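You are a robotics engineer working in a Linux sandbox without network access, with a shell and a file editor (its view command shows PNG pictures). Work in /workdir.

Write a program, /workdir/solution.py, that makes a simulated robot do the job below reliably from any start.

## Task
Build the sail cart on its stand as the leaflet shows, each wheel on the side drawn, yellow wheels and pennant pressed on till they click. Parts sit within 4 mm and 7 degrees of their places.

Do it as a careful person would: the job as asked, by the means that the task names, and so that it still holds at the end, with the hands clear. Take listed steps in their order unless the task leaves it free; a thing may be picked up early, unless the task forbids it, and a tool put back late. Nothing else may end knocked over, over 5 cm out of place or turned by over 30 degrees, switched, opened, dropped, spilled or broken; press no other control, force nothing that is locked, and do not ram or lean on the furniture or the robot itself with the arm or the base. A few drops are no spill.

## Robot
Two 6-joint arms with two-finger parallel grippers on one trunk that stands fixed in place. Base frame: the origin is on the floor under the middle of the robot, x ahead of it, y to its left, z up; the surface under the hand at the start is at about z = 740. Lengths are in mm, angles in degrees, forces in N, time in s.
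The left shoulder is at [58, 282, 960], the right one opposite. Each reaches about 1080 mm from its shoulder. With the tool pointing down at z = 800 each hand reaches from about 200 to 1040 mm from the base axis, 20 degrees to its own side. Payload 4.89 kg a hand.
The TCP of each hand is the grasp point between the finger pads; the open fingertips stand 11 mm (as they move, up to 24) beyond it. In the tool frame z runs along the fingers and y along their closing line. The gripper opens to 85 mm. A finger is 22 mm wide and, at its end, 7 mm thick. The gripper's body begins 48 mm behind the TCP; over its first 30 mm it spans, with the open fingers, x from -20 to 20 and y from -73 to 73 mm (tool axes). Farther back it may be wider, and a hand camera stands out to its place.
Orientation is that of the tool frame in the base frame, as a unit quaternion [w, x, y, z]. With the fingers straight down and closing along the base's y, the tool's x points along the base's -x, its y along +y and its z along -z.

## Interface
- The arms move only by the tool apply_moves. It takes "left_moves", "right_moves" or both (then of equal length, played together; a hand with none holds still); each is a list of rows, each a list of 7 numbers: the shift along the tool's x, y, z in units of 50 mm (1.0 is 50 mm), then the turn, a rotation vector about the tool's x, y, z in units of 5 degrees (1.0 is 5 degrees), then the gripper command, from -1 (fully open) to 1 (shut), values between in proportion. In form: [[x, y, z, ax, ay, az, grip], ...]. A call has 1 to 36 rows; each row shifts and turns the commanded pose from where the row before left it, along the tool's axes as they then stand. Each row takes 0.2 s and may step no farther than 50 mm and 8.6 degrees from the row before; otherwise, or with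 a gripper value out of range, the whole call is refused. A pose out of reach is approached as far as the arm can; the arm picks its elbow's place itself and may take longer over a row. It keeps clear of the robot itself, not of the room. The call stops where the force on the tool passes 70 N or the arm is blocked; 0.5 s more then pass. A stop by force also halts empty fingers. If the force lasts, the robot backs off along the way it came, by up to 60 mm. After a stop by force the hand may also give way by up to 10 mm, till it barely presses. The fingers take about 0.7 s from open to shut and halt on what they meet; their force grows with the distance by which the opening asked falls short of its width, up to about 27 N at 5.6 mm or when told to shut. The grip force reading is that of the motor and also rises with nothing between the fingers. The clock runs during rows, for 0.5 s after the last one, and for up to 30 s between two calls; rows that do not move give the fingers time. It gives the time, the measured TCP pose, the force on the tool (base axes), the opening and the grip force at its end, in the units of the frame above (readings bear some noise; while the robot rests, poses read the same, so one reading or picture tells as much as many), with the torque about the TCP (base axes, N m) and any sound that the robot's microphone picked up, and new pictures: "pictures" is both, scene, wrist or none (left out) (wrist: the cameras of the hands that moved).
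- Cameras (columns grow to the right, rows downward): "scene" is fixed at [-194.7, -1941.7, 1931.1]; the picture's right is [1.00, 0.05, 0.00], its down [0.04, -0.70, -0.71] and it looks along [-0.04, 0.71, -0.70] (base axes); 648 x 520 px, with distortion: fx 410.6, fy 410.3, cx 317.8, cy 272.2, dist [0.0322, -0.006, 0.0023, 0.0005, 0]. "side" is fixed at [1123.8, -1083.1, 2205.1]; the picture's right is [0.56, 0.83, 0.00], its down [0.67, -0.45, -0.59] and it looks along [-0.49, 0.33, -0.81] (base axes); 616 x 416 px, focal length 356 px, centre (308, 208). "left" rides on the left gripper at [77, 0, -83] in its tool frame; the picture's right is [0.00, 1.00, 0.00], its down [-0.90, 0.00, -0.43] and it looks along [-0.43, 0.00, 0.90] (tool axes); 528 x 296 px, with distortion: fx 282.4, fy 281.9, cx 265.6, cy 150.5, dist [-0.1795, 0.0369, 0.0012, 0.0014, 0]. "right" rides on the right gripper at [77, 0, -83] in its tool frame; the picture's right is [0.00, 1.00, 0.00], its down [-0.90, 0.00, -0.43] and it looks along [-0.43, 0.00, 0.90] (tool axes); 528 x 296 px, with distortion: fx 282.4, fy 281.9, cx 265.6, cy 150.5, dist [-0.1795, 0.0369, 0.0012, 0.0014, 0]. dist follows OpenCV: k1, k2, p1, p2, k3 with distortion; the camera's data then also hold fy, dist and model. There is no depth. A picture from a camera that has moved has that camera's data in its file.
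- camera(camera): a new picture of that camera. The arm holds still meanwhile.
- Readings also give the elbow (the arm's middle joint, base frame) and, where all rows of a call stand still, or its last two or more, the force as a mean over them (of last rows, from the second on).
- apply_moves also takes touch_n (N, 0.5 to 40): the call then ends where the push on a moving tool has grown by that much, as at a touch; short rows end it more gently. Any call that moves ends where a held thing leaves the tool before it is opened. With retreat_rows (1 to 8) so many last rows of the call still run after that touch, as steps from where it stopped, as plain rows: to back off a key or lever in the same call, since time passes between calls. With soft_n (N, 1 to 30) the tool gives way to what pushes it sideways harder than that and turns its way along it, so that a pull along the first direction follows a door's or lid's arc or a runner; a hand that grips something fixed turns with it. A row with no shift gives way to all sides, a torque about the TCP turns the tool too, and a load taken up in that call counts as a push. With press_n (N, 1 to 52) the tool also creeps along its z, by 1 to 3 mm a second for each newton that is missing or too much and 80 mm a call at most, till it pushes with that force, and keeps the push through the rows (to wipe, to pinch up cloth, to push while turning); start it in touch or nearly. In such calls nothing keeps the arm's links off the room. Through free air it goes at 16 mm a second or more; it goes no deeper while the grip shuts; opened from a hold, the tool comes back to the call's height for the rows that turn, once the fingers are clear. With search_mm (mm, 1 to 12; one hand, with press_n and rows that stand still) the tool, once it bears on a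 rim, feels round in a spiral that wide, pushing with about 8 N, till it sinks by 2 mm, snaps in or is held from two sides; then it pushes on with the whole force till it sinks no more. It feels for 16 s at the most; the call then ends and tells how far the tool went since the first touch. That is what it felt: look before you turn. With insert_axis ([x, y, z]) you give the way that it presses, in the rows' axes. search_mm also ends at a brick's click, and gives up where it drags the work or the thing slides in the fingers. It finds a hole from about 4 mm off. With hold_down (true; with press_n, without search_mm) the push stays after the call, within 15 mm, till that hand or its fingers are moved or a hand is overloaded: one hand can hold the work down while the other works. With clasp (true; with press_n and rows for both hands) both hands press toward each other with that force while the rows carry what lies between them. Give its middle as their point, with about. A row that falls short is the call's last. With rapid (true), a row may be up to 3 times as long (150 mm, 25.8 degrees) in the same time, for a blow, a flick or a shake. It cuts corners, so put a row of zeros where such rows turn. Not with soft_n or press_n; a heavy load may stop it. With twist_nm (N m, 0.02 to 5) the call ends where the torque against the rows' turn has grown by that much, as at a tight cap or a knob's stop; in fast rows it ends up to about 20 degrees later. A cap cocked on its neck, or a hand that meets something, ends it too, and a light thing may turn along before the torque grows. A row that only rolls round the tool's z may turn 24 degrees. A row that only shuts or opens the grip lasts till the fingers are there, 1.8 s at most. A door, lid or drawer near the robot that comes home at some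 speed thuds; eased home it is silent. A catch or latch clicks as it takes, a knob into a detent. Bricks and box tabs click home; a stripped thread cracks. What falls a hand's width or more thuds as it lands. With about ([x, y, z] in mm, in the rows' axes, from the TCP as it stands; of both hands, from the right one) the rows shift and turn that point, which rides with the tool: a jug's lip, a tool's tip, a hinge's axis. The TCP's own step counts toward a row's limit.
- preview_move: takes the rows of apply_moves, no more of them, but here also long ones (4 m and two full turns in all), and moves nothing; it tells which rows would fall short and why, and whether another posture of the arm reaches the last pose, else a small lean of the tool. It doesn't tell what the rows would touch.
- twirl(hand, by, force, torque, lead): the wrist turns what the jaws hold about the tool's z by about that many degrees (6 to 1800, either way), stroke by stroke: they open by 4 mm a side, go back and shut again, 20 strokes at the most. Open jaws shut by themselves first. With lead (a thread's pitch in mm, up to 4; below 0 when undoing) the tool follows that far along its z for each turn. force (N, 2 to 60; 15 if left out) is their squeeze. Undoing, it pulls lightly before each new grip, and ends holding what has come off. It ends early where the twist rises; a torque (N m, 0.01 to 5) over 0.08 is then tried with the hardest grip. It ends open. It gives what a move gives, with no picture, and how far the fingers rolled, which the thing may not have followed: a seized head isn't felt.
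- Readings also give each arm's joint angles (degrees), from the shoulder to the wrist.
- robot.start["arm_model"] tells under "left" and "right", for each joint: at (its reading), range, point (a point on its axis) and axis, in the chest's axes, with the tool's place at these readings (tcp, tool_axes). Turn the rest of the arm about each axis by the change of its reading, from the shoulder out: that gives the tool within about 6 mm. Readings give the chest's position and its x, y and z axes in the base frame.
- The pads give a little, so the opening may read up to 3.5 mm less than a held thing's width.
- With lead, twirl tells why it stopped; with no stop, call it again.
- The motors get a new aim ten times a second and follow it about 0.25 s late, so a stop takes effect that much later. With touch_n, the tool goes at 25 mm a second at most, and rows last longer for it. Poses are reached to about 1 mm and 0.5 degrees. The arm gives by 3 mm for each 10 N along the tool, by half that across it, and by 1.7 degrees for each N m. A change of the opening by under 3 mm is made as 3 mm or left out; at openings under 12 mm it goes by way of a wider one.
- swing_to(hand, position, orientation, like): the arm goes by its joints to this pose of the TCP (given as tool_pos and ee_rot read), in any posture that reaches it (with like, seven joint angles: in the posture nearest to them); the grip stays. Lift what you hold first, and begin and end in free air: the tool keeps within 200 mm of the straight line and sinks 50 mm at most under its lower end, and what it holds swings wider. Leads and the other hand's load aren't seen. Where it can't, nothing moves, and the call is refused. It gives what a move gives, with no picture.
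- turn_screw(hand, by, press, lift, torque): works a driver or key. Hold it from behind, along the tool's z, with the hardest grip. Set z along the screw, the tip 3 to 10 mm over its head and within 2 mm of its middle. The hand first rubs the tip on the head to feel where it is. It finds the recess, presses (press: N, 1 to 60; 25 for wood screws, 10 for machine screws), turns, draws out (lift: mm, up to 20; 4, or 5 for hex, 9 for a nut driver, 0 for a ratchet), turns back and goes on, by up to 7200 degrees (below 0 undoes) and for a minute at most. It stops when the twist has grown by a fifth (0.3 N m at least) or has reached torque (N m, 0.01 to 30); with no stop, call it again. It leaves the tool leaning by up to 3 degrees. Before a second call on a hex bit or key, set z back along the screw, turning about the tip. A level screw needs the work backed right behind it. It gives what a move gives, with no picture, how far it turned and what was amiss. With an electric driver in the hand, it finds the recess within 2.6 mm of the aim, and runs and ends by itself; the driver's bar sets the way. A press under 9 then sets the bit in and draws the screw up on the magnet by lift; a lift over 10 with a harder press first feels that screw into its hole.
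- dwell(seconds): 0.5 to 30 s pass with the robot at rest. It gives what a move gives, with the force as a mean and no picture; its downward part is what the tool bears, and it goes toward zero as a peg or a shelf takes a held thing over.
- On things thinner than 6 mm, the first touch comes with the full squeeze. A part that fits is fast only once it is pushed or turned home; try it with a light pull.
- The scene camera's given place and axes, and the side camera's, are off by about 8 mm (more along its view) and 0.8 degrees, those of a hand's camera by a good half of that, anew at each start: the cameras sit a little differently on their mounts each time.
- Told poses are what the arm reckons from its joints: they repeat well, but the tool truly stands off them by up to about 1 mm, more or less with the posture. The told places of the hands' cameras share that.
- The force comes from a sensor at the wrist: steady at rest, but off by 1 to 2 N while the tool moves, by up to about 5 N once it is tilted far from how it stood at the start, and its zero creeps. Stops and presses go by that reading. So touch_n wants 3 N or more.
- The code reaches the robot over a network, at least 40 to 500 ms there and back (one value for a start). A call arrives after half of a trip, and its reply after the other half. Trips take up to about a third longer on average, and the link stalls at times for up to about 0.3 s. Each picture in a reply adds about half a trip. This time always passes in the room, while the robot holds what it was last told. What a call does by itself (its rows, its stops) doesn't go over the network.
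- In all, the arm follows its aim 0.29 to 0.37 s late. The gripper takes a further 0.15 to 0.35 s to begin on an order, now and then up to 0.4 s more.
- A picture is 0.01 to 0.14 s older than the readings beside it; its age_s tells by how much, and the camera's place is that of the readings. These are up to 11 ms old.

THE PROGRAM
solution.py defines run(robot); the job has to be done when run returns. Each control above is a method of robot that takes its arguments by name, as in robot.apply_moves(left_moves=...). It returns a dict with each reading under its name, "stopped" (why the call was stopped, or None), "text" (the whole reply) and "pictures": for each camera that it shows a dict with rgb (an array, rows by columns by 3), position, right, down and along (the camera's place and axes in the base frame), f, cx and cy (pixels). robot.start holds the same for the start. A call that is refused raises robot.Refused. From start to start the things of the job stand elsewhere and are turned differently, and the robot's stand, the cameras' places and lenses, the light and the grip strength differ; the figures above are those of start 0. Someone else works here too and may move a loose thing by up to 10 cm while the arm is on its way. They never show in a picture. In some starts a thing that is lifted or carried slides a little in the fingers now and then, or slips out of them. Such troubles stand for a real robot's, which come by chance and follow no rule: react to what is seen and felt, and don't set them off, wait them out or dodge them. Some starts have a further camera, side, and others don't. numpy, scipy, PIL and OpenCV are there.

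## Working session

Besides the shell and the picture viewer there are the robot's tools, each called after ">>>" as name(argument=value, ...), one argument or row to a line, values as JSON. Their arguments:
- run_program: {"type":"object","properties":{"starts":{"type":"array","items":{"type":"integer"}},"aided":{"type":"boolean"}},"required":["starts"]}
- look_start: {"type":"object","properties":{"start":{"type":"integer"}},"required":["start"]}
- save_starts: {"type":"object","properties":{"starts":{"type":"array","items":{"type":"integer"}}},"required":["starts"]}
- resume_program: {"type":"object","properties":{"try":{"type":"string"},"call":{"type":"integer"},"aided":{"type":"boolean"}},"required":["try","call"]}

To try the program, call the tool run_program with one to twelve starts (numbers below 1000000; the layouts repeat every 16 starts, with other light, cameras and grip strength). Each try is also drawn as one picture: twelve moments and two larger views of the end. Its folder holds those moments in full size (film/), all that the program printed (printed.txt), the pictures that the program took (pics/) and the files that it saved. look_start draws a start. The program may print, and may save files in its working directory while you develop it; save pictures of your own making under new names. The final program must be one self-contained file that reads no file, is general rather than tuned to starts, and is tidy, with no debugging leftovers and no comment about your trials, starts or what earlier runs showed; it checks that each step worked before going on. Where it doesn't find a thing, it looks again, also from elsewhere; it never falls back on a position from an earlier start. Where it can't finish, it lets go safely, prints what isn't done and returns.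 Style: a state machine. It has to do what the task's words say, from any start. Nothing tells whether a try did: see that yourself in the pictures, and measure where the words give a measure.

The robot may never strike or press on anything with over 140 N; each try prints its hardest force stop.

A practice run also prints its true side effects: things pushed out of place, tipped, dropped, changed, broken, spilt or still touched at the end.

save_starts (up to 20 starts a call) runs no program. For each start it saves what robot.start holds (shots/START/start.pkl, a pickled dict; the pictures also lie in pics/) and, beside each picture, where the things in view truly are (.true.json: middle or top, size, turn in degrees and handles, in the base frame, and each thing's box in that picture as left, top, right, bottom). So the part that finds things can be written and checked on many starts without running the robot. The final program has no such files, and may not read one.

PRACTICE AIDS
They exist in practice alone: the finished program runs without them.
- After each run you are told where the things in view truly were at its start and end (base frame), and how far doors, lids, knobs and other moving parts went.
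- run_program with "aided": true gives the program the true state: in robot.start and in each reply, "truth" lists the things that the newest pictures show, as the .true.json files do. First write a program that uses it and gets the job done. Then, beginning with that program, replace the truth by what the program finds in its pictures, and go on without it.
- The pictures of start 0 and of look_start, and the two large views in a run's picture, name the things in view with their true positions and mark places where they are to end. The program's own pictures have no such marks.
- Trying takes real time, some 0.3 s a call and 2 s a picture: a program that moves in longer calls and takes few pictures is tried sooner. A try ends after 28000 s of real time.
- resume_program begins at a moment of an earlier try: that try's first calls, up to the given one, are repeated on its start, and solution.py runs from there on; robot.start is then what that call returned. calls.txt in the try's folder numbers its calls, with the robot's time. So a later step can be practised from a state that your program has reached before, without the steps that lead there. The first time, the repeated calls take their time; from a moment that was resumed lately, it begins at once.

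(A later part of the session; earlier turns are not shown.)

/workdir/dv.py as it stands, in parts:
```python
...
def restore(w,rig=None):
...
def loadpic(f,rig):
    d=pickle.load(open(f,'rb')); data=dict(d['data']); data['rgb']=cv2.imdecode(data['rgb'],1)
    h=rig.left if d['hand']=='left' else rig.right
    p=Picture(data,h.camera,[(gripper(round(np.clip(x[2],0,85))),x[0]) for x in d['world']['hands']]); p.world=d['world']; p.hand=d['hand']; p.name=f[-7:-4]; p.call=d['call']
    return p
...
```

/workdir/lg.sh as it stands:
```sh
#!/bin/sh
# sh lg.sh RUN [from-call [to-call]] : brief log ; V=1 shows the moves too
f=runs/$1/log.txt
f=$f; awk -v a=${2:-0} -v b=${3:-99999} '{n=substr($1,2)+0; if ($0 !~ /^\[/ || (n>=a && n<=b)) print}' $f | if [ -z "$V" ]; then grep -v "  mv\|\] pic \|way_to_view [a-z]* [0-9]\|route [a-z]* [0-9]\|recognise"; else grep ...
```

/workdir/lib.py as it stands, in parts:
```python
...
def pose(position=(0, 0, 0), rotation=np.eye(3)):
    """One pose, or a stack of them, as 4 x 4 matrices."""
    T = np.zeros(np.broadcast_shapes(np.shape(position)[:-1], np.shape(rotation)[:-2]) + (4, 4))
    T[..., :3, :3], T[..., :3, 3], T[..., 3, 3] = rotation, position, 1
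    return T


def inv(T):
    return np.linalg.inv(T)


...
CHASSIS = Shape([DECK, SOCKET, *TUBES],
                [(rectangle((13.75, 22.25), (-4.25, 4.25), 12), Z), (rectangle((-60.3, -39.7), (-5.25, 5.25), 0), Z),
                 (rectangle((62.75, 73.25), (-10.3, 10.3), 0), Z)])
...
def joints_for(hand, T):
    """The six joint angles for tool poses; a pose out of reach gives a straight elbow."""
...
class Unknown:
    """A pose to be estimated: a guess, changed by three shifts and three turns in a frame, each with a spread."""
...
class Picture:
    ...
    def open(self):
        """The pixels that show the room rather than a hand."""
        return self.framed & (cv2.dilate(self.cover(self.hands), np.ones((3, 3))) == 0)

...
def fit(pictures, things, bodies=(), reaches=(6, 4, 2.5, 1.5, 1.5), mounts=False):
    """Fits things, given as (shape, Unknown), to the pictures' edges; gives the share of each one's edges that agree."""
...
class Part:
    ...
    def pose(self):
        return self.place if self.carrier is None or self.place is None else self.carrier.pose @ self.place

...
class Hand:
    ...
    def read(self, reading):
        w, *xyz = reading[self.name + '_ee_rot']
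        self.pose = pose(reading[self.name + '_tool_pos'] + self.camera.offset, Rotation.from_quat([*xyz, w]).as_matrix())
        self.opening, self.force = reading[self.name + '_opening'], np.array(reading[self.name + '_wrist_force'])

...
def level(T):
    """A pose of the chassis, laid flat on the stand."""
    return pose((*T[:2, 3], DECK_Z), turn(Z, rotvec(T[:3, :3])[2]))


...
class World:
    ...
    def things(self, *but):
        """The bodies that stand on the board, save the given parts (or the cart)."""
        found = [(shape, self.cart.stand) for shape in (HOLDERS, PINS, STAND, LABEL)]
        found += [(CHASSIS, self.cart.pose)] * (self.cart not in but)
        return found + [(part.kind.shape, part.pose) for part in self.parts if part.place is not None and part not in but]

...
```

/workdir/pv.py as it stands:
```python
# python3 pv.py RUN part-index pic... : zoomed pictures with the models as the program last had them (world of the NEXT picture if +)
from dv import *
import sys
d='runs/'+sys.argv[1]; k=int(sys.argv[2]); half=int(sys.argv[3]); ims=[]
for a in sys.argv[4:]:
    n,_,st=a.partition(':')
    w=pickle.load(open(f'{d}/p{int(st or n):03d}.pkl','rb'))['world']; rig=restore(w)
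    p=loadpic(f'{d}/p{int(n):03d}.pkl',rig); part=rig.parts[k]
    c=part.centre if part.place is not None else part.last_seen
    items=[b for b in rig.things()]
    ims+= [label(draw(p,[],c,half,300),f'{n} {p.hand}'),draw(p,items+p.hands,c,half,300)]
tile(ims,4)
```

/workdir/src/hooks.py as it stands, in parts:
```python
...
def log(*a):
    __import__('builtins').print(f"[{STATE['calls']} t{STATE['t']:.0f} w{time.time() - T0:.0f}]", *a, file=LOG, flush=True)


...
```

```bash
cd /workdir && grep -h "plan_pick bead\|plan_carry bead\|parking bead" runs/015_start34/log.txt runs/014_start14/log.txt runs/014_start2/log.txt runs/015_start18/log.txt runs/016_start23/log.txt runs/016_start35/log.txt | cut -c1-190; grep -n "bead" runs/015_start34/log.txt | grep "relocate" | head -20 | cut -c1-150
```

```text
[211 t405 w578] plan_pick bead l (2, 3, 0) w14 z[ 0.  0. -1.] c0.5 lean1 (6.2s)
[219 t422 w594] plan_carry bead ('l (2, 3, 0) w14 z[ 0.  0. -1.] c0.0 lean1', 'r (2, 7, 8.5) w14 z[1. 0. 0.] c0.5 lean1') (2.7s)
[238 t460 w654] plan_carry bead ('r (2, 7, 8.5) w14 z[-0.3 -1.   0. ] c0.5 lean1', None) (0.0s)
[278 t537 w757] plan_pick bead l (0, 4.5, 6) w14 z[-1.  0. -0.] c3.5 lean6 (1.9s)
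[286 t555 w775] plan_carry bead ('l (0, 4.5, 6) w14 z[-1. -0.  0.] c0.6 lean1', None) (0.3s)
[189 t374 w439] plan_pick bead l (0, 4.5, 6) w14 z[-1.  0. -0.] c2.6 lean3 (3.0s)
[197 t394 w456] plan_carry bead ('l (0, 4.5, 6) w14 z[-1. -0. -0.] c1.4 lean1', None) (0.1s)
[239 t475 w579] plan_pick bead l (2, 7, 8.5) w14 z[-0.7  0.  -0.7] c2.2 lean45 (17.3s)
[247 t505 w608] plan_carry bead ('l (2, 7, 8.5) w14 z[-0.7  0.2 -0.7] c0.0 lean45', 'r (2, 7, 8.5) w14 z[1. 0. 0.] c0.5 lean15') (1.9s)
[268 t546 w657] plan_carry bead ('r (2, 7, 8.5) w14 z[ 0.3  1.  -0. ] c0.5 lean15', None) (0.0s)
[214 t416 w565] plan_pick bead l (2, 3, 0) w14 z[ 0.  0. -1.] c0.5 lean1 (3.2s)
[222 t433 w580] plan_carry bead ('l (2, 3, 0) w14 z[ 0. -0. -1.] c0.0 lean1', 'r (2, 7, 8.5) w14 z[1. 0. 0.] c0.5 lean1') (2.0s)
[241 t471 w634] plan_carry bead ('r (2, 7, 8.5) w14 z[-0.3  1.   0. ] c0.5 lean1', None) (0.0s)
[285 t557 w744] plan_pick bead l (0, 4.5, 6) w14 z[-1.  0. -0.] c3.4 lean8 (2.0s)
[293 t576 w761] plan_carry bead ('l (0, 4.5, 6) w14 z[-1.   0.3 -0. ] c1.6 lean1', None) (0.1s)
[305 t600 w798] plan_carry bead ('l (0, 4.5, 6) w14 z[-1.   0.3 -0.2] c0.8 lean11', None) (0.1s)
[194 t425 w550] plan_pick bead l (0, 4.5, 6) w14 z[1. 0. 0.] c2.5 lean0 (9.0s)
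[202 t442 w559] plan_carry bead ('l (0, 4.5, 6) w14 z[-1.  0. -0.] c1.3 lean0', None) (0.2s)
[260 t550 w672] plan_pick bead l (2, 3, 0) w14 z[ 0.  0. -1.] c0.5 lean1 (6.4s)
[268 t571 w694] plan_carry bead ('l (2, 3, 0) w14 z[ 0. -0. -1.] c0.0 lean1', 'r (1, 7, 8.5) w14 z[-1.  0. -0.] c0.5 lean1') (8.3s)
[287 t609 w734] plan_carry bead ('r (1, 7, 8.5) w14 z[0. 1. 0.] c0.5 lean1', None) (0.1s)
[244 t515 w623] plan_pick bead l (2, 3, 0) w14 z[ 0.  0. -1.] c0.6 lean3 (10.1s)
[252 t535 w638] plan_carry bead ('l (2, 3, 0) w14 z[-0.  0. -1.] c0.0 lean3', 'r (1, 7, 8.5) w14 z[-1.  0. -0.] c0.5 lean1') (3.4s)
[270 t575 w674] plan_carry bead ('r (1, 7, 8.5) w14 z[ 0.5 -0.9  0. ] c0.5 lean1', None) (0.0s)
[314 t670 w816] plan_pick bead None (53.5s)
[322 t701 w836] parking bead [808.5 325.7 780.3] z[ 0.25  0.07 -0.97] x[-0.93 -0.27 -0.26] (0.0s)
[335 t722 w866] plan_pick bead l (1, 3, 0) w14 z[-0.  0.  1.] c0.5 lean1 (8.8s)
[344 t746 w887] plan_carry bead ('l (1, 3, 0) w14 z[ 0. -0.  1.] c0.0 lean1', 'r (2, 7, 8.5) w14 z[1. 0. 0.] c0.5 lean1') (6.1s)
[363 t791 w931] plan_carry bead ('r (2, 7, 8.5) w14 z[-1.  0.  0.] c0.5 lean1', None) (0.0s)
342:[211 t405 w572] relocate bead 0.84 [900.2 283.6 751. ] z[-0.01 -0.01  1.  ] x[ 1.   -0.01  0.01] (0.0s)
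352:[215 t416 w587] relocate bead 0.85 [900.2 283.7 751. ] z[-0.02 -0.01  1.  ] x[ 1.   -0.01  0.02] (0.2s)
369:[226 t439 w624] relocate bead 0.56 [822.2 190.9 793. ] z[0.26 0.68 0.68] x[-0.94  0.33  0.02] (0.6s)
376:[231 t445 w634] relocate bead 0.58 [822.  190.9 793. ] z[0.26 0.68 0.69] x[-0.94  0.33  0.02] (0.5s)
403:[248 t481 w686] relocate bead 0.70 [847.7 -15.  781.8] z[-1.    0.    0.05] x[ 0.01 -0.97  0.25] (0.4s)
436:[269 t519 w738] relocate bead 0.74 [802.8 -15.5 781.7] z[ 1.    0.02 -0.  ] x[ 0.02 -1.    0.01] (0.2s)
453:[278 t537 w754] relocate bead 0.59 [958.  404.9 747. ] z[-0.99  0.04 -0.1 ] x[-0.1  -0.01  1.  ] (0.7s)
464:[282 t547 w764] relocate bead 0.56 [957.9 405.  747. ] z[-0.99  0.03 -0.09] x[-0.1  -0.01  1.  ] (0.5s)
489:[296 t570 w804] relocate bead 0.74 [846.3 104.1 780.7] z[-0.99  0.01  0.12] x[ 0.12 -0.01  0.99] (1.0s)
526:[321 t612 w879] relocate bead 0.76 [803.8 105.3 781.3] z[ 1.   -0.01  0.01] x[-0.01 -1.   -0.  ] (0.2s)
```

```bash
cd /workdir && V=1 W=200 sh lg.sh 016_start32 236 345 | grep -v "still_there\|moved\|\] pic\|creep" | awk '!/mv/ || /touch_n|press_n/' | head -70; sh lg.sh 016_start32 440 540 | grep "measure\|short\|TEXT"
```

```text
[237] plan_carry bead ('r (2, 7, 8.5) w14 z[-1. 0. 0.] c0.5 lean1', None) (0.1s)
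[239] STATE align bead#2
[248] relocate axle 0.64 [669.9 -15.4 779.7] z[ 1. -0. 0.02] x[-0. -1. -0.] (1.6s)
[248] relocate bead 0.76 [795. -14.9 780.6] z[-1. 0.01 0.09] x[0.09 0. 1. ] (0.6s)
[248] measure True [-0.58 0.87 31.44 -6.88 1.13 -0. ] cart [ 0.11 0.55 0.12 -0.07 -0.14 -0. ] base [ 0.18 1.57 -1.75 1.39 0.04 -0. ]
[248] STATE insert bead#2
[248] short 31.4
[248] presses axle ['l 45 w0 z[0.7 0. 0.7] c0.6 lean45', 'l -45 w0 z[-0.7 0. 0.7] c0.6 lean47'] (0.5s)
[255] mv l 3 {'touch_n': 5} [645.76 -15.15 789.58] err [-0.17 0.31 0.5 ] 0.0 F [ 3.1 -0.4 -1.5] op 0.0
[265] mv r 7 {'touch_n': 3.5} [790.94 -15.45 801.55] err [ 3.52 -0.61 -0.3 ] 0.2 F [ 0.8 -0.1 -0.3] op 13.6
[265] TEXT stopped in row 5 (right hand): the force on the tool changed by as much as was asked
[265] short 20.0
[266] mv r 3 {'press_n': 6, 'search_mm': 2.5, 'insert_axis': [0.9941938515889247, 0.024809710586304705, -0.10470464996074626]} [782.44 -13.95 798.75] err [-8.5 1.5 -2.8] 1.0 F [ 1.1 -1.2 -0.1] op 12.9
[266] TEXT the right tool went since the first touch: [-7.7, 1.1, -3.1] | stopped in row 3 (right hand): it sank and bears again, or is held from two sides; the commanded pose is now the measured one
[266] short 11.7
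[267] mv r 11 {'touch_n': 6} [779.84 -14.25 799.15] err [ 9.4 -0.31 0.68] 0.0 F [ 1.2 -0.7 -0.1] op 12.9
[267] TEXT stopped in row 6 (right hand): the force on the tool changed by as much as was asked
[267] short 9.1
[267] STATE release bead#2
[270] STATE check bead#2
[276] relocate bead 0.79 [763.4 -15.1 781.5] z[ 0.99 -0.02 -0.12] x[-0.02 -1. -0. ] (0.5s)
[276] measure True [ -0.39 -0.16 10.82 -10.23 2.03 -0. ] cart [-0.22 0.12 0.15 -0.16 0.03 -0.56] base [0.18 1.57 0. 1.39 0.04 0. ]
[276] short 10.8
[279] relocate bead 0.84 [763.2 -15.1 781.9] z[ 0.99 -0.03 -0.16] x[-0.03 -1. -0.01] (0.1s)
[279] measure True [ -0.2 -0.25 10.8 -10.94 1.1 -0. ] cart [-0.26 0.08 0.08 -0.09 0.01 -0.58] base [ 0.18 1.57 0. 1.39 0.04 -0. ]
[279] STATE push bead#2
[281] presses bead ['l -90 w0 z[0. 1. 0.] c0.6 lean1', 'r -90 w0 z[0. 1. 0.] c0.6 lean1'] (0.7s)
[285] mv l 10 {'touch_n': 6} [771.56 -5.15 810.98] err [ 0.01 0.26 -0.02] 0.2 F [ 0.3 1.1 -0.3] op 0.0
[286] STATE check bead#2
[290] relocate bead 0.31 [752.5 -13. 782.6] z[ 1. -0.07 0.05] x[-0.06 -1. -0.02] (0.6s)
[290] measure False [-0. 0. 0. 0. -0. 0.] cart [-0.28 0.15 -0.01 0.1 -0.04 -0.71] base [ 0.18 1.57 0. 1.39 0.04 -0. ]
[293] relocate bead 0.31 [752.9 -14.5 781.3] z[ 1. -0.01 0.01] x[-0.01 -1. 0. ] (0.4s)
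[293] measure False [-0. 0. 0. 0. -0. -0.] cart [-0.26 0.19 0.05 0.05 -0.05 -0.71] base [0.18 1.57 0. 1.39 0.04 0. ]
[293] STATE choose bead#2
[293] STATE search bead#2
[302] recognise bead 0.04 [969.2 89.6 739.6] z[0. 0. 1.] x[ 1. -0. -0.] (0.5s)
[302] recognise bead 0.05 [ 918.3 -227.8 738.3] z[ 0. -0. 1.] x[ 1. 0. -0.] (1.6s)
[302] recognise bead 0.20 [826.9 289.1 750.9] z[ 0. -0. 1.] x[ 1. -0. -0.] (0.4s)
[302] recognise bead 0.08 [ 923.9 -111.3 739.2] z[0. 0. 1.] x[ 1. 0.01 -0. ] (1.0s)
[302] recognise bead 0.45 [945.4 183.2 747. ] z[-0.02 1. -0. ] x[0. 0. 1.] (1.4s)
[302] recognise bead 0.48 [946. 185.9 746.9] z[-0.65 0.76 0.01] x[ 0. -0. 1.] (1.1s)
[302] recognise bead 0.78 [774.6 -14.9 779. ] z[-0.97 0.01 0.23] x[ 0.23 -0.04 0.97] (3.0s)
[308] relocate bead 0.76 [774.7 -14.6 779.8] z[-0.98 -0.06 0.21] x[ 0.21 -0.08 0.97] (0.6s)
[308] STATE choose bead#2
[308] STATE inspect bead#2
[314] relocate bead 0.83 [774.7 -15. 780. ] z[-0.98 0.01 0.22] x[ 0.21 -0.02 0.98] (0.1s)
[314] STATE check bead#2
[318] relocate bead 0.78 [774.9 -15.2 780.3] z[-0.99 0.01 0.17] x[ 0.17 -0.06 0.98] (0.9s)
[318] measure True [ -0.13 -0.39 10.75 -10.28 -1.34 0. ] cart [-0.22 0.04 0.23 -0.19 -0.01 -0.57] base [0.18 1.57 0. 1.39 0.04 0. ]
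[318] short 10.7
[321] relocate bead 0.75 [774.9 -15. 780.2] z[-0.99 -0.01 0.17] x[ 0.17 -0.03 0.99] (1.5s)
[321] measure True [ -0.27 -0.43 10.77 -11.6 -0.18 -0. ] cart [-0.29 -0.1 0.12 -0.11 -0.02 -0.58] base [ 0.18 1.57 -0. 1.39 0.04 0. ]
[321] short 10.8
[321] STATE push bead#2
[323] presses bead ['l 90 w0 z[ 0. -1. 0.] c2.1 lean16', 'r 90 w0 z[ 0. -1. 0.] c2.1 lean16'] (2.2s)
[327] mv l 10 {'touch_n': 6} [772.26 -16.95 811.58] err [1. 0.05 0.66] 0.0 F [ 0. 0.9 -0.2] op 0.0
[328] STATE check bead#2
[332] relocate bead 0.82 [756.1 -15. 782.1] z[ 1. -0.03 -0.07] x[-0.03 -1. -0.03] (2.0s)
[332] measure True [-0.12 -0.51 3.8 -6.94 1.59 0. ] cart [-0.19 0.07 0.06 -0.05 -0.1 -0.66] base [0.18 1.57 0. 1.39 0.04 0. ]
[332] short 3.8
[335] relocate bead 0.80 [755.9 -15. 782. ] z[ 1. -0.04 -0.09] x[-0.04 -1. -0.02] (1.1s)
[335] measure True [-0.03 -0.4 3.73 -6.69 1.71 -0. ] cart [-0.29 -0.01 0.16 -0.01 -0.03 -0.64] base [0.18 1.57 0. 1.39 0.04 0. ]
[335] short 3.7
[335] STATE push bead#2
[337] presses bead ['l -90 w0 z[0. 1. 0.] c0.6 lean2', 'r -90 w0 z[0. 1. 0.] c0.6 lean2'] (0.9s)
[341] mv l 5 {'touch_n': 6} [770.76 -24.45 811.58] err [ 0.39 -0.17 -0.1 ] 0.2 F [0.5 0.7 0.3] op 0.0
[342] STATE check bead#2
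[444] measure True [-0.55 0.3 3.18 -2.2 -0.01 0. ] cart [-0.43 -0.07 -0.2 0.01 -0.01 -0.68] base [ 0.18 1.57 -0. 1.39 0.04 0. ]
[447] measure True [-0.45 0.26 3.12 -2.79 -0.59 0. ] cart [-0.53 0.01 -0.11 0.01 -0. -0.68] base [ 0.18 1.57 0. 1.39 0.04 -0. ]
[447] short 3.1
[458] measure True [-1.24 0.2 2.22 -0.27 6.06 -0. ] cart [-0.26 0.11 0.12 -0.06 0.06 -0.72] base [0.18 1.57 0. 1.39 0.04 0. ]
[458] short 2.2
[511] measure True [ 0.83 -0.16 31.33 2.82 -3.58 0. ] cart [-0.22 -0.05 -0.07 -0.07 -0. -0.59] base [-1.86 1.64 -0.5 1.54 0.98 0. ]
[511] short 31.3
[524] TEXT left hand out of reach, approached as far as the arm can: row 1 (row 1: joint 3 at its end (1 is at the shoulder); short by 3.0 mm and 0.0 degrees)
[526] short 15.8
[527] short -0.1
[536] measure True [ 0.3 0.23 0.72 -0.82 -0.81 0. ] cart [-0.84 -0.01 0.06 0.07 0. -0.19] base [-1.86 1.64 0. 1.54 0.98 -0. ]
[536] short 0.7
```

```bash
cd /workdir && V=1 W=200 sh lg.sh 016_start31 261 332 | grep -v "still_there\|moved\|\] pic\|creep" | head -70
```

```text
[261] relocate bead 0.81 [604.5 -15.5 781.8] z[ 1. -0.03 0.04] x[-0.03 -1. 0. ] (0.2s)
[261] measure True [ 0.06 0.82 0.73 0.69 0.79 -0. ] cart [ 0.09 0.3 0.12 0.07 -0.07 -0.18] base [-1.03 1.24 0. 1.58 0.75 -0. ]
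[261] short 0.7
[261] STATE choose bead#2
[261] STATE inspect bead#3
[262] mv l 1 [637.22 13.48 841.5 ] err [-0.12 -0.04 0.24] 0.3 F [ 2.4 -1.3 -0.5] op 85.1
[262] TEXT head pan, tilt: [4.3, 52.3]
[264] mv l 11 [470.52 358.08 803.4 ] err [ 0.39 0.85 -1.45] 0.4 F [ 1.3 0. -1.6] op 85.1
[264] TEXT head pan, tilt: [4.3, 52.3]
[267] mv l 26 [467.72 361.88 808.6 ] err [ 0.36 0.59 -0.34] 0.5 F [ 0. 0.9 -1.5] op 85.1
[267] TEXT head pan, tilt: [4.3, 52.3]
[268] relocate bead 0.10 [414.8 377.8 750.7] z[-0. -0.01 1. ] x[ 1. -0.05 0. ] (1.4s)
[268] recognise bead 0.07 [436.2 372.5 755.2] z[ 0. -0. 1.] x[ 1. 0.03 -0. ] (1.0s)
[268] STATE choose bead#3
[268] STATE search bead#3
[270] mv l 14 [410.82 380.48 933. ] err [ 0.23 -0.17 -0.41] 0.3 F [ 1.2 -0.2 -1. ] op 85.1
[270] TEXT head pan, tilt: [4.3, 52.3]
[273] mv l 5 [531.02 380.88 932.9 ] err [ 0.43 0.01 -0.51] 0.2 F [ 1.1 0.2 -0.5] op 85.1
[273] TEXT head pan, tilt: [4.3, 52.3]
[274] recognise bead 0.19 [547. 104.5 757. ] z[-1. 0.05 -0. ] x[-0. 0. 1.] (0.4s)
[274] recognise bead 0.83 [448.6 308.2 750.7] z[-0. -0. 1.] x[ 1. -0. 0.] (0.8s)
[276] mv l 6 [510.62 315.38 791.9 ] err [ 0.37 0.52 -0.17] 0.4 F [ 1.6 0.1 -1.1] op 85.1
[276] TEXT head pan, tilt: [4.3, 52.3]
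[279] mv l 18 [481.32 280.08 814.5 ] err [ 0.45 -0.12 0.54] 0.4 F [ 0.1 1. -1.6] op 85.1
[279] TEXT head pan, tilt: [4.3, 52.3]
[280] relocate bead 0.81 [448.4 308.3 750.9] z[ 0. -0.01 1. ] x[ 1. 0.02 -0. ] (0.1s)
[280] STATE choose bead#3
[280] STATE inspect bead#3
[282] mv l 3 [481.32 281.08 814.2 ] err [0.61 0.74 0.01] 0.3 F [ 0.4 1.5 -1.4] op 85.1
[282] TEXT head pan, tilt: [4.3, 52.3]
[285] mv l 14 [465.42 353.68 809.7 ] err [-0.03 0.24 0.19] 0.2 F [ 2.1 -0.5 -0.9] op 85.1
[285] TEXT head pan, tilt: [4.3, 52.3]
[286] relocate bead 0.74 [448.2 308.5 750.9] z[ 0.01 -0.01 1. ] x[ 1. 0.02 -0.01] (1.0s)
[286] STATE plan bead#3
[286] plan_pick bead r (2, 7, 8.5) w14 z[ 0.9 0. -0.5] c2.8 lean60 (11.7s)
[286] STATE pick bead#3
[288] mv l 25 [ 340.02 398.98 1200.6 ] err [ 0.02 -1.02 0.6 ] 0.3 F [ 1.6 -0.7 -0.4] op 85.1
[288] TEXT head pan, tilt: [4.3, 52.3]
[289] mv r 1 [ 338.48 -398.58 1200.4 ] err [-0.66 0.36 0.3 ] 0.2 F [ 0.7 0.3 -0.6] op 28.1
[289] TEXT head pan, tilt: [4.3, 52.3]
[290] REFUSED right [ 61.8 59.15 92.13 207.09 116.85 17.83]
[291] REFUSED right [ 61.8 59.15 92.13 207.09 116.85 17.83]
[292] REFUSED right [ 61.8 59.15 92.13 207.09 116.85 17.83]
[293] REFUSED right [ 61.8 59.15 92.13 207.09 116.85 17.83]
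[293] route right None (1.5s)
[294] REFUSED right [ 61.8 59.15 92.13 207.09 116.85 17.83]
[295] REFUSED right [ 61.8 59.15 92.13 207.09 116.85 17.83]
[296] REFUSED right [ 61.8 59.15 92.13 207.09 116.85 17.83]
[297] REFUSED right [ 61.8 59.15 92.13 207.09 116.85 17.83]
[297] route right None (1.4s)
[298] REFUSED right [ 61.8 59.15 92.13 207.09 116.85 17.83]
[299] REFUSED right [ 61.8 59.15 92.13 207.09 116.85 17.83]
[300] REFUSED right [ 61.8 59.15 92.13 207.09 116.85 17.83]
[301] REFUSED right [ 61.8 59.15 92.13 207.09 116.85 17.83]
[301] route right None (1.4s)
[302] REFUSED right [ 61.8 59.15 92.13 207.09 116.85 17.83]
[303] REFUSED right [ 61.8 59.15 92.13 207.09 116.85 17.83]
[304] REFUSED right [ 61.8 59.15 92.13 207.09 116.85 17.83]
[305] REFUSED right [ 61.8 59.15 92.13 207.09 116.85 17.83]
[305] route right None (1.2s)
[305] TROUBLE no free way for the right hand
[305] STATE recover bead#3
[305] STATE choose bead#3
[305] STATE inspect bead#3
[307] mv l 12 [510.22 314.48 791.4 ] err [ 0.34 -0.69 -0.84] 0.1 F [ 1.5 0.4 -1.1] op 85.1
[307] TEXT head pan, tilt: [4.3, 52.3]
[310] mv l 14 [485.82 277.68 809.6 ] err [-0.13 -0.56 0.15] 0.3 F [ 0.1 1. -1.1] op 85.1
[310] TEXT head pan, tilt: [4.3, 52.3]
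[311] relocate bead 0.86 [448.3 308.2 751.1] z[ 0.01 -0.01 1. ] x[ 1. 0.03 -0.01] (0.2s)
[311] STATE plan bead#3
```

```bash
cd /workdir && grep "\] pic" runs/016_start32/log.txt | awk '{printf "%s:%s ", $1, $5}' | cut -c500-1100; V=1 W=200 sh lg.sh 016_start32 279 287 | grep mv;  V=1 W=200 sh lg.sh 016_start32 335 460 | grep "touch_n\|short\|presses"
```

```text
7 [314:68 [315:69 [318:70 [321:71 [329:72 [332:73 [335:74 [343:75 [346:76 [349:77 [357:78 [360:79 [363:80 [371:81 [374:82 [377:83 [385:84 [388:85 [391:86 [399:87 [402:88 [405:89 [413:90 [416:91 [419:92 [427:93 [430:94 [433:95 [441:96 [444:97 [447:98 [455:99 [458:100 [462:101 [465:102 [469:103 [473:104 [476:105 [479:106 [482:107 [485:108 [488:109 [491:110 [494:111 [498:112 [505:113 [508:114 [511:115 [531:116 [536:117 [540:118 [543:119 [547:120 [556:121 [559:122 [563:123 [564:124 [575:125 [578:126 [581:127 [603:128 [608:129 [614:130 [617:131 [621:132 [629:133 [632:134 [636:135 [637:136 [648:137 [
[281] mv r 17 [ 340.74 -400.25 1199.85] err [ 0.74 -0.25 -0.15] 0.2 F [ 0.6 -0.5 -0.7] op 20.7
[283] mv l 19 [796.56 -4.55 810.68] err [ 0.53 1.62 -1.19] 0.4 F [-0.1 0.3 0.5] op 0.0
[284] mv l 5 [784.66 -5.05 810.98] err [ 0.63 1. -0.62] 0.2 F [ 1.2 0.5 -0.6] op 0.0
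[285] mv l 10 {'touch_n': 6} [771.56 -5.15 810.98] err [ 0.01 0.26 -0.02] 0.2 F [ 0.3 1.1 -0.3] op 0.0
[286] mv l 3 [796.96 -4.65 811.18] err [ 0.67 0.71 -0.09] 0.2 F [-0.5 0.5 -0.2] op 0.0
[335] short 3.7
[337] presses bead ['l -90 w0 z[0. 1. 0.] c0.6 lean2', 'r -90 w0 z[0. 1. 0.] c0.6 lean2'] (0.9s)
[341] mv l 5 {'touch_n': 6} [770.76 -24.45 811.58] err [ 0.39 -0.17 -0.1 ] 0.2 F [0.5 0.7 0.3] op 0.0
[346] short 4.1
[349] short 4.0
[351] presses bead ['l -90 w0 z[0. 1. 0.] c0.6 lean2', 'r -90 w0 z[0. 1. 0.] c0.6 lean2'] (0.1s)
[355] mv l 5 {'touch_n': 6} [770.76 -6.75 812.18] err [-0.25 -0.1 0.34] 0.2 F [-0.3 0.7 0.1] op 0.0
[363] short 3.7
[365] presses bead ['l -90 w0 z[0. 1. 0.] c0.7 lean14', 'r -90 w0 z[0. 1. 0.] c0.7 lean14'] (0.8s)
[369] mv l 5 {'touch_n': 6} [770.96 -30.15 808.48] err [ 0.07 -0.29 -0.32] 0.2 F [ 1.7 0.2 -0.3] op 0.0
[374] short 3.9
[377] short 3.8
[379] presses bead ['l 90 w0 z[ 0. -1. 0.] c0.9 lean2', 'r 90 w0 z[ 0. -1. 0.] c0.9 lean2'] (0.2s)
[383] mv l 5 {'touch_n': 6} [771.86 -23.25 812.98] err [0.88 0.67 0.65] 0.2 F [0. 0.3 0. ] op 0.0
[391] short 3.7
[393] presses bead ['l -90 w0 z[0. 1. 0.] c0.6 lean1', 'r -90 w0 z[0. 1. 0.] c0.6 lean1'] (0.1s)
[397] mv l 5 {'touch_n': 6} [771.36 -23.45 811.68] err [0.43 0.11 0.06] 0.1 F [0.5 0.5 0.5] op 0.0
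[402] short 3.9
[407] presses bead ['l -90 w0 z[0. 1. 0.] c0.7 lean14', 'r -90 w0 z[0. 1. 0.] c0.7 lean14'] (0.4s)
[411] mv l 5 {'touch_n': 6} [770.86 -12.95 812.78] err [-0.08 0.32 -0.44] 0.1 F [1. 0.2 0.4] op 0.0
[416] short 4.0
[421] presses bead ['l 90 w0 z[ 0. -1. 0.] c1.0 lean14', 'r 90 w0 z[ 0. -1. 0.] c1.0 lean14'] (0.3s)
[425] mv l 5 {'touch_n': 6} [770.36 -31.15 808.88] err [-0.01 -0.65 0.4 ] 0.1 F [0.2 0.6 0.1] op 0.0
[430] short 3.3
[433] short 3.2
[435] presses bead ['l -90 w0 z[0. 1. 0.] c1.0 lean16', 'r -90 w0 z[0. 1. 0.] c1.0 lean16'] (0.5s)
[439] mv l 5 {'touch_n': 6} [771.26 -15.45 812.18] err [ 0.5 0.48 -0.12] 0.1 F [-0.3 0.9 -0.2] op 0.0
[447] short 3.1
[449] presses bead ['l 90 w0 z[ 0. -1. 0.] c1.1 lean14', 'r 90 w0 z[ 0. -1. 0.] c1.1 lean14'] (0.8s)
[453] mv l 4 {'touch_n': 6} [770.76 -11.45 812.48] err [0.45 0.19 0.08] 0.1 F [ 0.9 0.6 -0.7] op 0.0
[458] short 2.2
```

```bash
cd /workdir && grep "\] pic" runs/016_start32/log.txt | awk '{printf "%s:%s ", $1, $5}' | cut -c330-520; python3 pv.py 016_start32 2 55 58:59 59:60 73:74 74:75 79:80 80:81
```

```text
:46 [207:47 [210:48 [214:49 [222:50 [225:51 [229:52 [230:53 [241:54 [244:55 [248:56 [271:57 [276:58 [279:59 [287:60 [290:61 [293:62 [299:63 [302:64 [305:65 [308:66 [311:67 [314:68 [315:69 [31
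```

View /workdir/v/a.png

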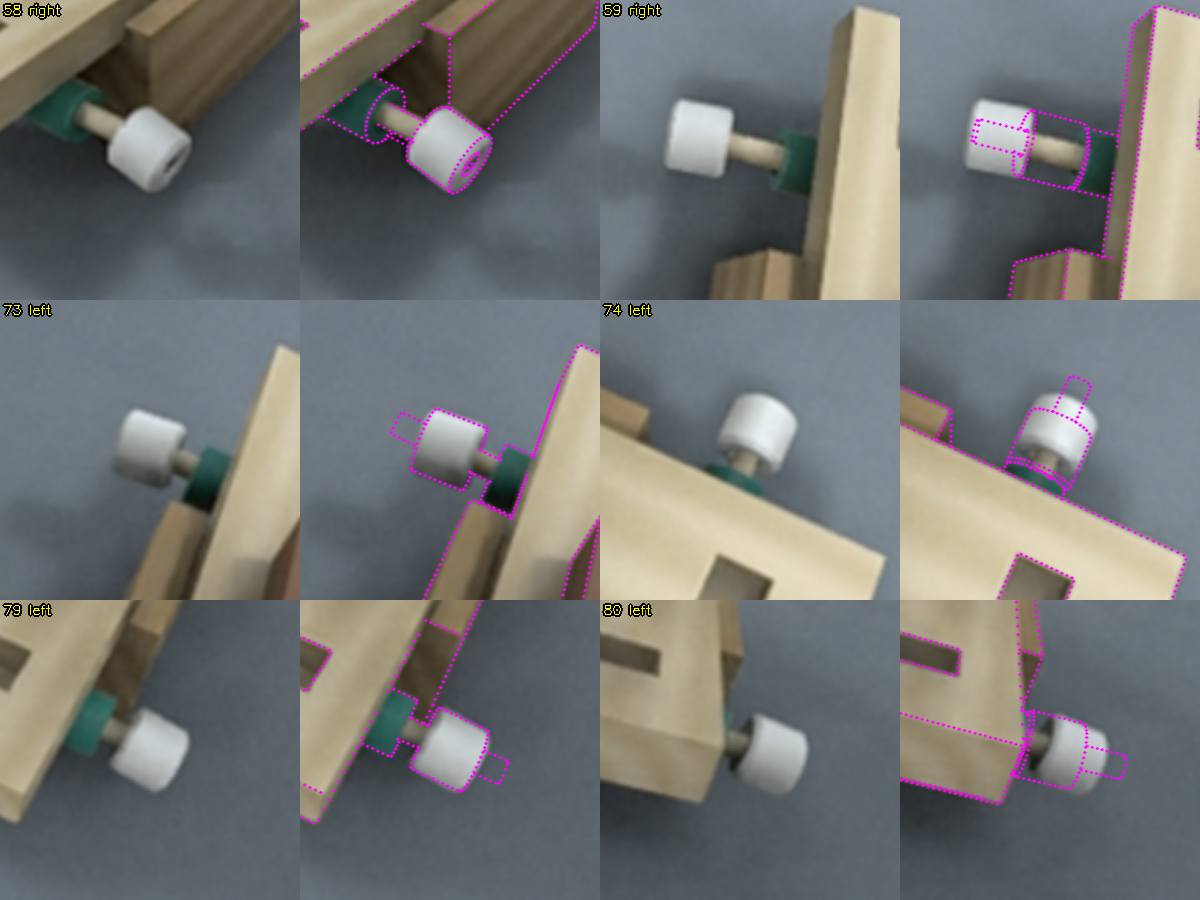

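```bash
cd /workdir && cat runs/01[0-6]_start*/log.txt | grep REFUSED | sed 's/.*REFUSED//' | sort | uniq -c | sort -k4 -n | cut -c1-90 | awk '{print}' | head -60; cat runs/01[0-6]_start*/log.txt | grep "out of reach" | sed 's/.*TEXT//; s/row [0-9]*//g' | cut -c1-150 | sort | uniq -c; cat > t21.py <<'E'
from dv import *
J=[]
for f in glob.glob('runs/01[56]_start*/p*.pkl'):
    w=pickle.load(open(f,'rb'))['world']
    for n,h in zip(('left','right'),w['hands']): J.append(joints_for(n,h[0]))
J=np.array(J); pickle.dump(J,open('v/J.pkl','wb'))
print(np.percentile(J,[0,0.1,1,99,99.9,100],axis=0).round()); print(J[J[:,0]>45][:,:3].round().tolist()[:80])
E
python3 t21.py
```

```text
     16  right [ 61.74  59.1   92.24 207.2  116.72  17.93]
     16  right [ 61.76  59.16  92.17 207.22 116.73  17.94]
     16  right [ 61.8   59.15  92.13 207.09 116.85  17.83]
      1  left hand out of reach, approached as far as the arm can:  (: joint 3 at its end (1 is at the shoulder); short by 3.0 mm and 0.0 degrees)
      1  left hand out of reach, approached as far as the arm can:  (: the arm would meet the robot's body; short by 12.0 mm and 3.0 degrees)
      1  left hand out of reach, approached as far as the arm can:  (: the arm would meet the robot's body; short by 21.0 mm and 0.0 degrees)
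      1  left hand out of reach, approached as far as the arm can:  (: the arm would meet the robot's body; short by 4.0 mm and 0.0 degrees)
      1  left hand out of reach, approached as far as the arm can:  (: the arm would meet the robot's body; short by 8.0 mm and 2.0 degrees)
      1  left hand out of reach, approached as far as the arm can:  (: the arm would meet the robot's body; short by 9.0 mm and 3.0 degrees)
      2  right hand out of reach, approached as far as the arm can:  (: the arm would meet the other arm; short by 12.0 mm and 1.0 degrees)
      2  right hand out of reach, approached as far as the arm can:  (: the arm would meet the other arm; short by 13.0 mm and 1.0 degrees)
      1  right hand out of reach, approached as far as the arm can:  (: the arm would meet the other arm; short by 14.0 mm and 1.0 degrees)
      1  right hand out of reach, approached as far as the arm can:  (: the arm would meet the other arm; short by 14.0 mm and 2.0 degrees)
      2  right hand out of reach, approached as far as the arm can:  (: the arm would meet the other arm; short by 15.0 mm and 2.0 degrees)
      1  right hand out of reach, approached as far as the arm can:  (: the arm would meet the other arm; short by 21.0 mm and 2.0 degrees)
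      1  right hand out of reach, approached as far as the arm can:  (: the arm would meet the other arm; short by 29.0 mm and 4.0 degrees)
      2  right hand out of reach, approached as far as the arm can:  (: the arm would meet the other arm; short by 4.0 mm and 0.0 degrees)
      1  right hand out of reach, approached as far as the arm can:  (: the arm would meet the other arm; short by 44.0 mm and 4.0 degrees) | hardest press of
      2  right hand out of reach, approached as far as the arm can:  (: the arm would meet the other arm; short by 5.0 mm and 0.0 degrees)
      1  right hand out of reach, approached as far as the arm can:  (: the arm would meet the other arm; short by 5.0 mm and 1.0 degrees)
      1  right hand out of reach, approached as far as the arm can:  (: the arm would meet the robot's body; short by 17.0 mm and 0.0 degrees)
      1  right hand out of reach, approached as far as the arm can:  (: the arm would meet the robot's body; short by 3.0 mm and 0.0 degrees)
      4  right hand out of reach, approached as far as the arm can:  (: the arm would meet the robot's body; short by 39.0 mm and 0.0 degrees)
[[ -52.  -33.    9.   32.   25. -168.]
 [ -33.  -33.   18.   40.   27. -160.]
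 [ -25.  -33.   27.   60.   34. -151.]
 [  44.   72.  129.  229.  125.  151.]
 [  55.   81.  138.  247.  133.  160.]
 [  63.   81.  138.  252.  144.  165.]]
[[48.0, 81.0, 41.0], [48.0, 60.0, 45.0], [47.0, 48.0, 95.0], [63.0, 43.0, 91.0], [47.0, 48.0, 95.0], [55.0, 53.0, 86.0], [48.0, 70.0, 57.0], [48.0, 70.0, 57.0], [45.0, 60.0, 45.0], [50.0, 44.0, 98.0], [50.0, 54.0, 93.0], [46.0, 49.0, 57.0], [45.0, 54.0, 72.0], [47.0, 31.0, 96.0], [52.0, 62.0, 64.0], [46.0, 44.0, 90.0], [61.0, 60.0, 90.0], [50.0, 44.0, 98.0], [52.0, 62.0, 64.0], [60.0, 63.0, 82.0], [47.0, 52.0, 64.0], [46.0, 36.0, 65.0], [50.0, 44.0, 98.0], [49.0, 75.0, 39.0], [47.0, 60.0, 61.0], [48.0, 75.0, 44.0], [45.0, 53.0, 80.0], [45.0, 53.0, 80.0], [46.0, 49.0, 56.0], [50.0, 43.0, 97.0], [50.0, 43.0, 97.0], [50.0, 43.0, 97.0], [47.0, 37.0, 64.0], [59.0, 59.0, 92.0], [51.0, 51.0, 95.0], [46.0, 44.0, 89.0], [46.0, 69.0, 56.0], [45.0, 66.0, 76.0], [49.0, 75.0, 44.0], [55.0, 63.0, 35.0], [50.0, 43.0, 98.0], [52.0, 62.0, 64.0], [58.0, 62.0, 85.0], [50.0, 43.0, 98.0], [49.0, 53.0, 81.0], [46.0, 44.0, 90.0], [50.0, 43.0, 98.0], [52.0, 62.0, 64.0], [45.0, 55.0, 71.0], [61.0, 60.0, 90.0], [49.0, 53.0, 81.0], [47.0, 34.0, 118.0], [47.0, 64.0, 36.0], [47.0, 64.0, 35.0], [47.0, 63.0, 70.0], [55.0, 61.0, 40.0], [53.0, 70.0, 84.0], [45.0, 60.0, 45.0]]
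```

```bash
cd /workdir && cat > t22.py <<'E'
from dv import *
import sys,re
for d in sys.argv[1:]:
    L=open(f'runs/{d}/log.txt').read().split('\n'); last=None; st=''
    for i,l in enumerate(L):
        if '] pic ' in l: last=int(l.split()[4])
        if 'STATE' in l: st=' '.join(l.split()[4:])
        if '  creep' in l:
            ps=[last]
            for m in L[i+1:i+8]:
                if 'STATE' in m: break
                if 'moved' in m: ps=eval(m[m.rindex('['):]); break
            rig=restore(pickle.load(open(f'runs/{d}/p{max(ps):03d}.pkl','rb'))['world'])
            pics=[loadpic(f'runs/{d}/p{k:03d}.pkl',rig) for k in ps]; out=[]; t=time.time()
            for dx in 0,-7,7,-14,14:
                c=Unknown(level(rig.cart.pose)@pose(dx*X),(4,1,0.6,1,1,1.5))
                parts=[p for p in rig.parts if p.carrier is rig.cart]
                keep=rig.cart.pose; rig.cart.pose=c.value; bodies=rig.things(rig.cart); rig.cart.pose=keep
                s=fit(pics,[(CHASSIS,c)],bodies,(12,8,5,3,2,1.5))[0]
                out.append((s,(inv(rig.cart.stand)@c.value)[0,3]))
            b=max(out); flag='  <<<' if abs(b[1]-out[0][1])>1.5 else ''
            print(d,l.split()[0],st,' '.join('%.2f@%.1f'%o for o in out),'%.1fs'%(time.time()-t),flag,flush=True)
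E
(python3 t22.py 016_start27 016_start23 016_start25 016_start33 > v/o1.txt & python3 t22.py 016_start32 016_start24 016_start35 016_start26 > v/o2.txt; wait); grep -c . v/o1.txt v/o2.txt; grep -h "<<<" v/o1.txt v/o2.txt; head -24 v/o1.txt
```

```text
v/o1.txt:84
v/o2.txt:111
016_start27 [553 check seat#6 0.52@-0.1 0.80@-8.2 0.49@7.9 0.78@-8.2 0.54@15.0 0.5s   <<<
016_start27 [556 check seat#6 0.51@-0.1 0.76@-8.0 0.41@6.9 0.72@-8.0 0.40@15.5 1.0s   <<<
016_start27 [581 align seat#6 0.55@0.2 0.86@-7.8 0.51@7.7 0.85@-7.8 0.51@16.2 0.8s   <<<
016_start27 [604 align seat#6 0.58@-1.1 0.81@-9.3 0.46@8.3 0.80@-9.3 0.49@14.4 1.0s   <<<
016_start27 [644 align seat#6 0.47@-2.8 0.81@-12.1 0.39@6.0 0.81@-12.1 0.41@9.6 1.3s   <<<
016_start27 [667 align seat#6 0.50@-2.1 0.81@-13.0 0.46@3.0 0.81@-13.0 0.44@10.5 1.0s   <<<
016_start27 [688 align seat#6 0.49@-4.1 0.85@-13.0 0.44@3.7 0.85@-13.0 0.40@12.5 1.0s   <<<
016_start32 [733 check seat#6 0.65@-1.4 0.91@-8.5 0.55@8.0 0.91@-8.5 0.56@15.0 0.7s   <<<
016_start32 [736 check seat#6 0.58@-1.5 0.88@-8.4 0.52@7.7 0.56@-15.4 0.49@14.0 1.0s   <<<
016_start32 [762 align seat#6 0.64@-0.4 0.90@-8.4 0.58@7.9 0.62@-16.2 0.54@15.9 0.9s   <<<
016_start32 [782 align seat#6 0.56@2.5 0.91@-13.2 0.56@2.6 0.91@-13.2 0.54@11.0 0.8s   <<<
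016_start27 [128 align axle#0 0.76@0.0 0.76@0.0 0.76@0.0 0.48@-16.7 0.43@13.9 0.9s 
016_start27 [145 check axle#0 0.82@0.2 0.82@0.2 0.83@0.2 0.59@-9.6 0.62@6.8 0.5s 
016_start27 [191 align axle#1 0.74@0.6 0.75@0.6 0.73@0.7 0.50@-8.6 0.45@12.9 0.9s 
016_start27 [206 check axle#1 0.89@-0.5 0.61@-6.9 0.65@4.8 0.57@-16.7 0.60@15.8 0.7s 
016_start27 [251 align bead#2 0.80@-0.3 0.50@-8.5 0.49@7.0 0.46@-17.2 0.43@15.7 1.0s 
016_start27 [276 check bead#2 0.76@-0.2 0.49@-7.6 0.50@4.0 0.39@-16.8 0.39@9.9 0.8s 
016_start27 [322 align bead#3 0.84@-0.4 0.70@-2.4 0.71@0.3 0.47@-12.1 0.46@12.2 1.0s 
016_start27 [347 check bead#3 0.84@-0.2 0.52@-8.2 0.56@7.3 0.43@-16.1 0.52@15.9 1.0s 
016_start27 [391 align yellow wheel#4 0.83@-0.5 0.83@-0.5 0.50@5.3 0.40@-17.2 0.39@16.0 0.8s 
016_start27 [420 check yellow wheel#4 0.81@-1.3 0.54@-9.5 0.52@9.0 0.52@-12.1 0.49@15.1 0.8s 
016_start27 [464 align yellow wheel#5 0.82@-1.3 0.55@-6.0 0.67@-0.9 0.42@-13.2 0.49@8.5 0.9s 
016_start27 [496 check yellow wheel#5 0.85@-1.3 0.54@-8.8 0.57@6.4 0.46@-15.2 0.52@13.0 0.8s 
016_start27 [499 review yellow wheel#5 0.88@-1.6 0.89@-1.6 0.90@-1.5 0.55@-12.1 0.56@14.9 0.3s 
016_start27 [509 review yellow wheel#5 0.86@-0.7 0.87@-0.8 0.86@-0.7 0.53@-11.4 0.49@15.7 0.3s 
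016_start27 [534 align seat#6 0.78@-0.4 0.75@-0.5 0.64@3.0 0.45@-15.7 0.55@11.4 1.1s 
016_start27 [553 check seat#6 0.52@-0.1 0.80@-8.2 0.49@7.9 0.78@-8.2 0.54@15.0 0.5s   <<<
016_start27 [556 check seat#6 0.51@-0.1 0.76@-8.0 0.41@6.9 0.72@-8.0 0.40@15.5 1.0s   <<<
016_start27 [581 align seat#6 0.55@0.2 0.86@-7.8 0.51@7.7 0.85@-7.8 0.51@16.2 0.8s   <<<
016_start27 [604 align seat#6 0.58@-1.1 0.81@-9.3 0.46@8.3 0.80@-9.3 0.49@14.4 1.0s   <<<
016_start27 [644 align seat#6 0.47@-2.8 0.81@-12.1 0.39@6.0 0.81@-12.1 0.41@9.6 1.3s   <<<
016_start27 [667 align seat#6 0.50@-2.1 0.81@-13.0 0.46@3.0 0.81@-13.0 0.44@10.5 1.0s   <<<
016_start27 [688 align seat#6 0.49@-4.1 0.85@-13.0 0.44@3.7 0.85@-13.0 0.40@12.5 1.0s   <<<
016_start23 [103 align axle#0 0.86@-0.6 0.53@-7.7 0.56@5.7 0.49@-16.7 0.45@15.5 1.1s 
016_start23 [122 check axle#0 0.83@-0.4 0.81@-0.4 0.83@-0.4 0.40@-17.0 0.49@9.9 0.7s 
```

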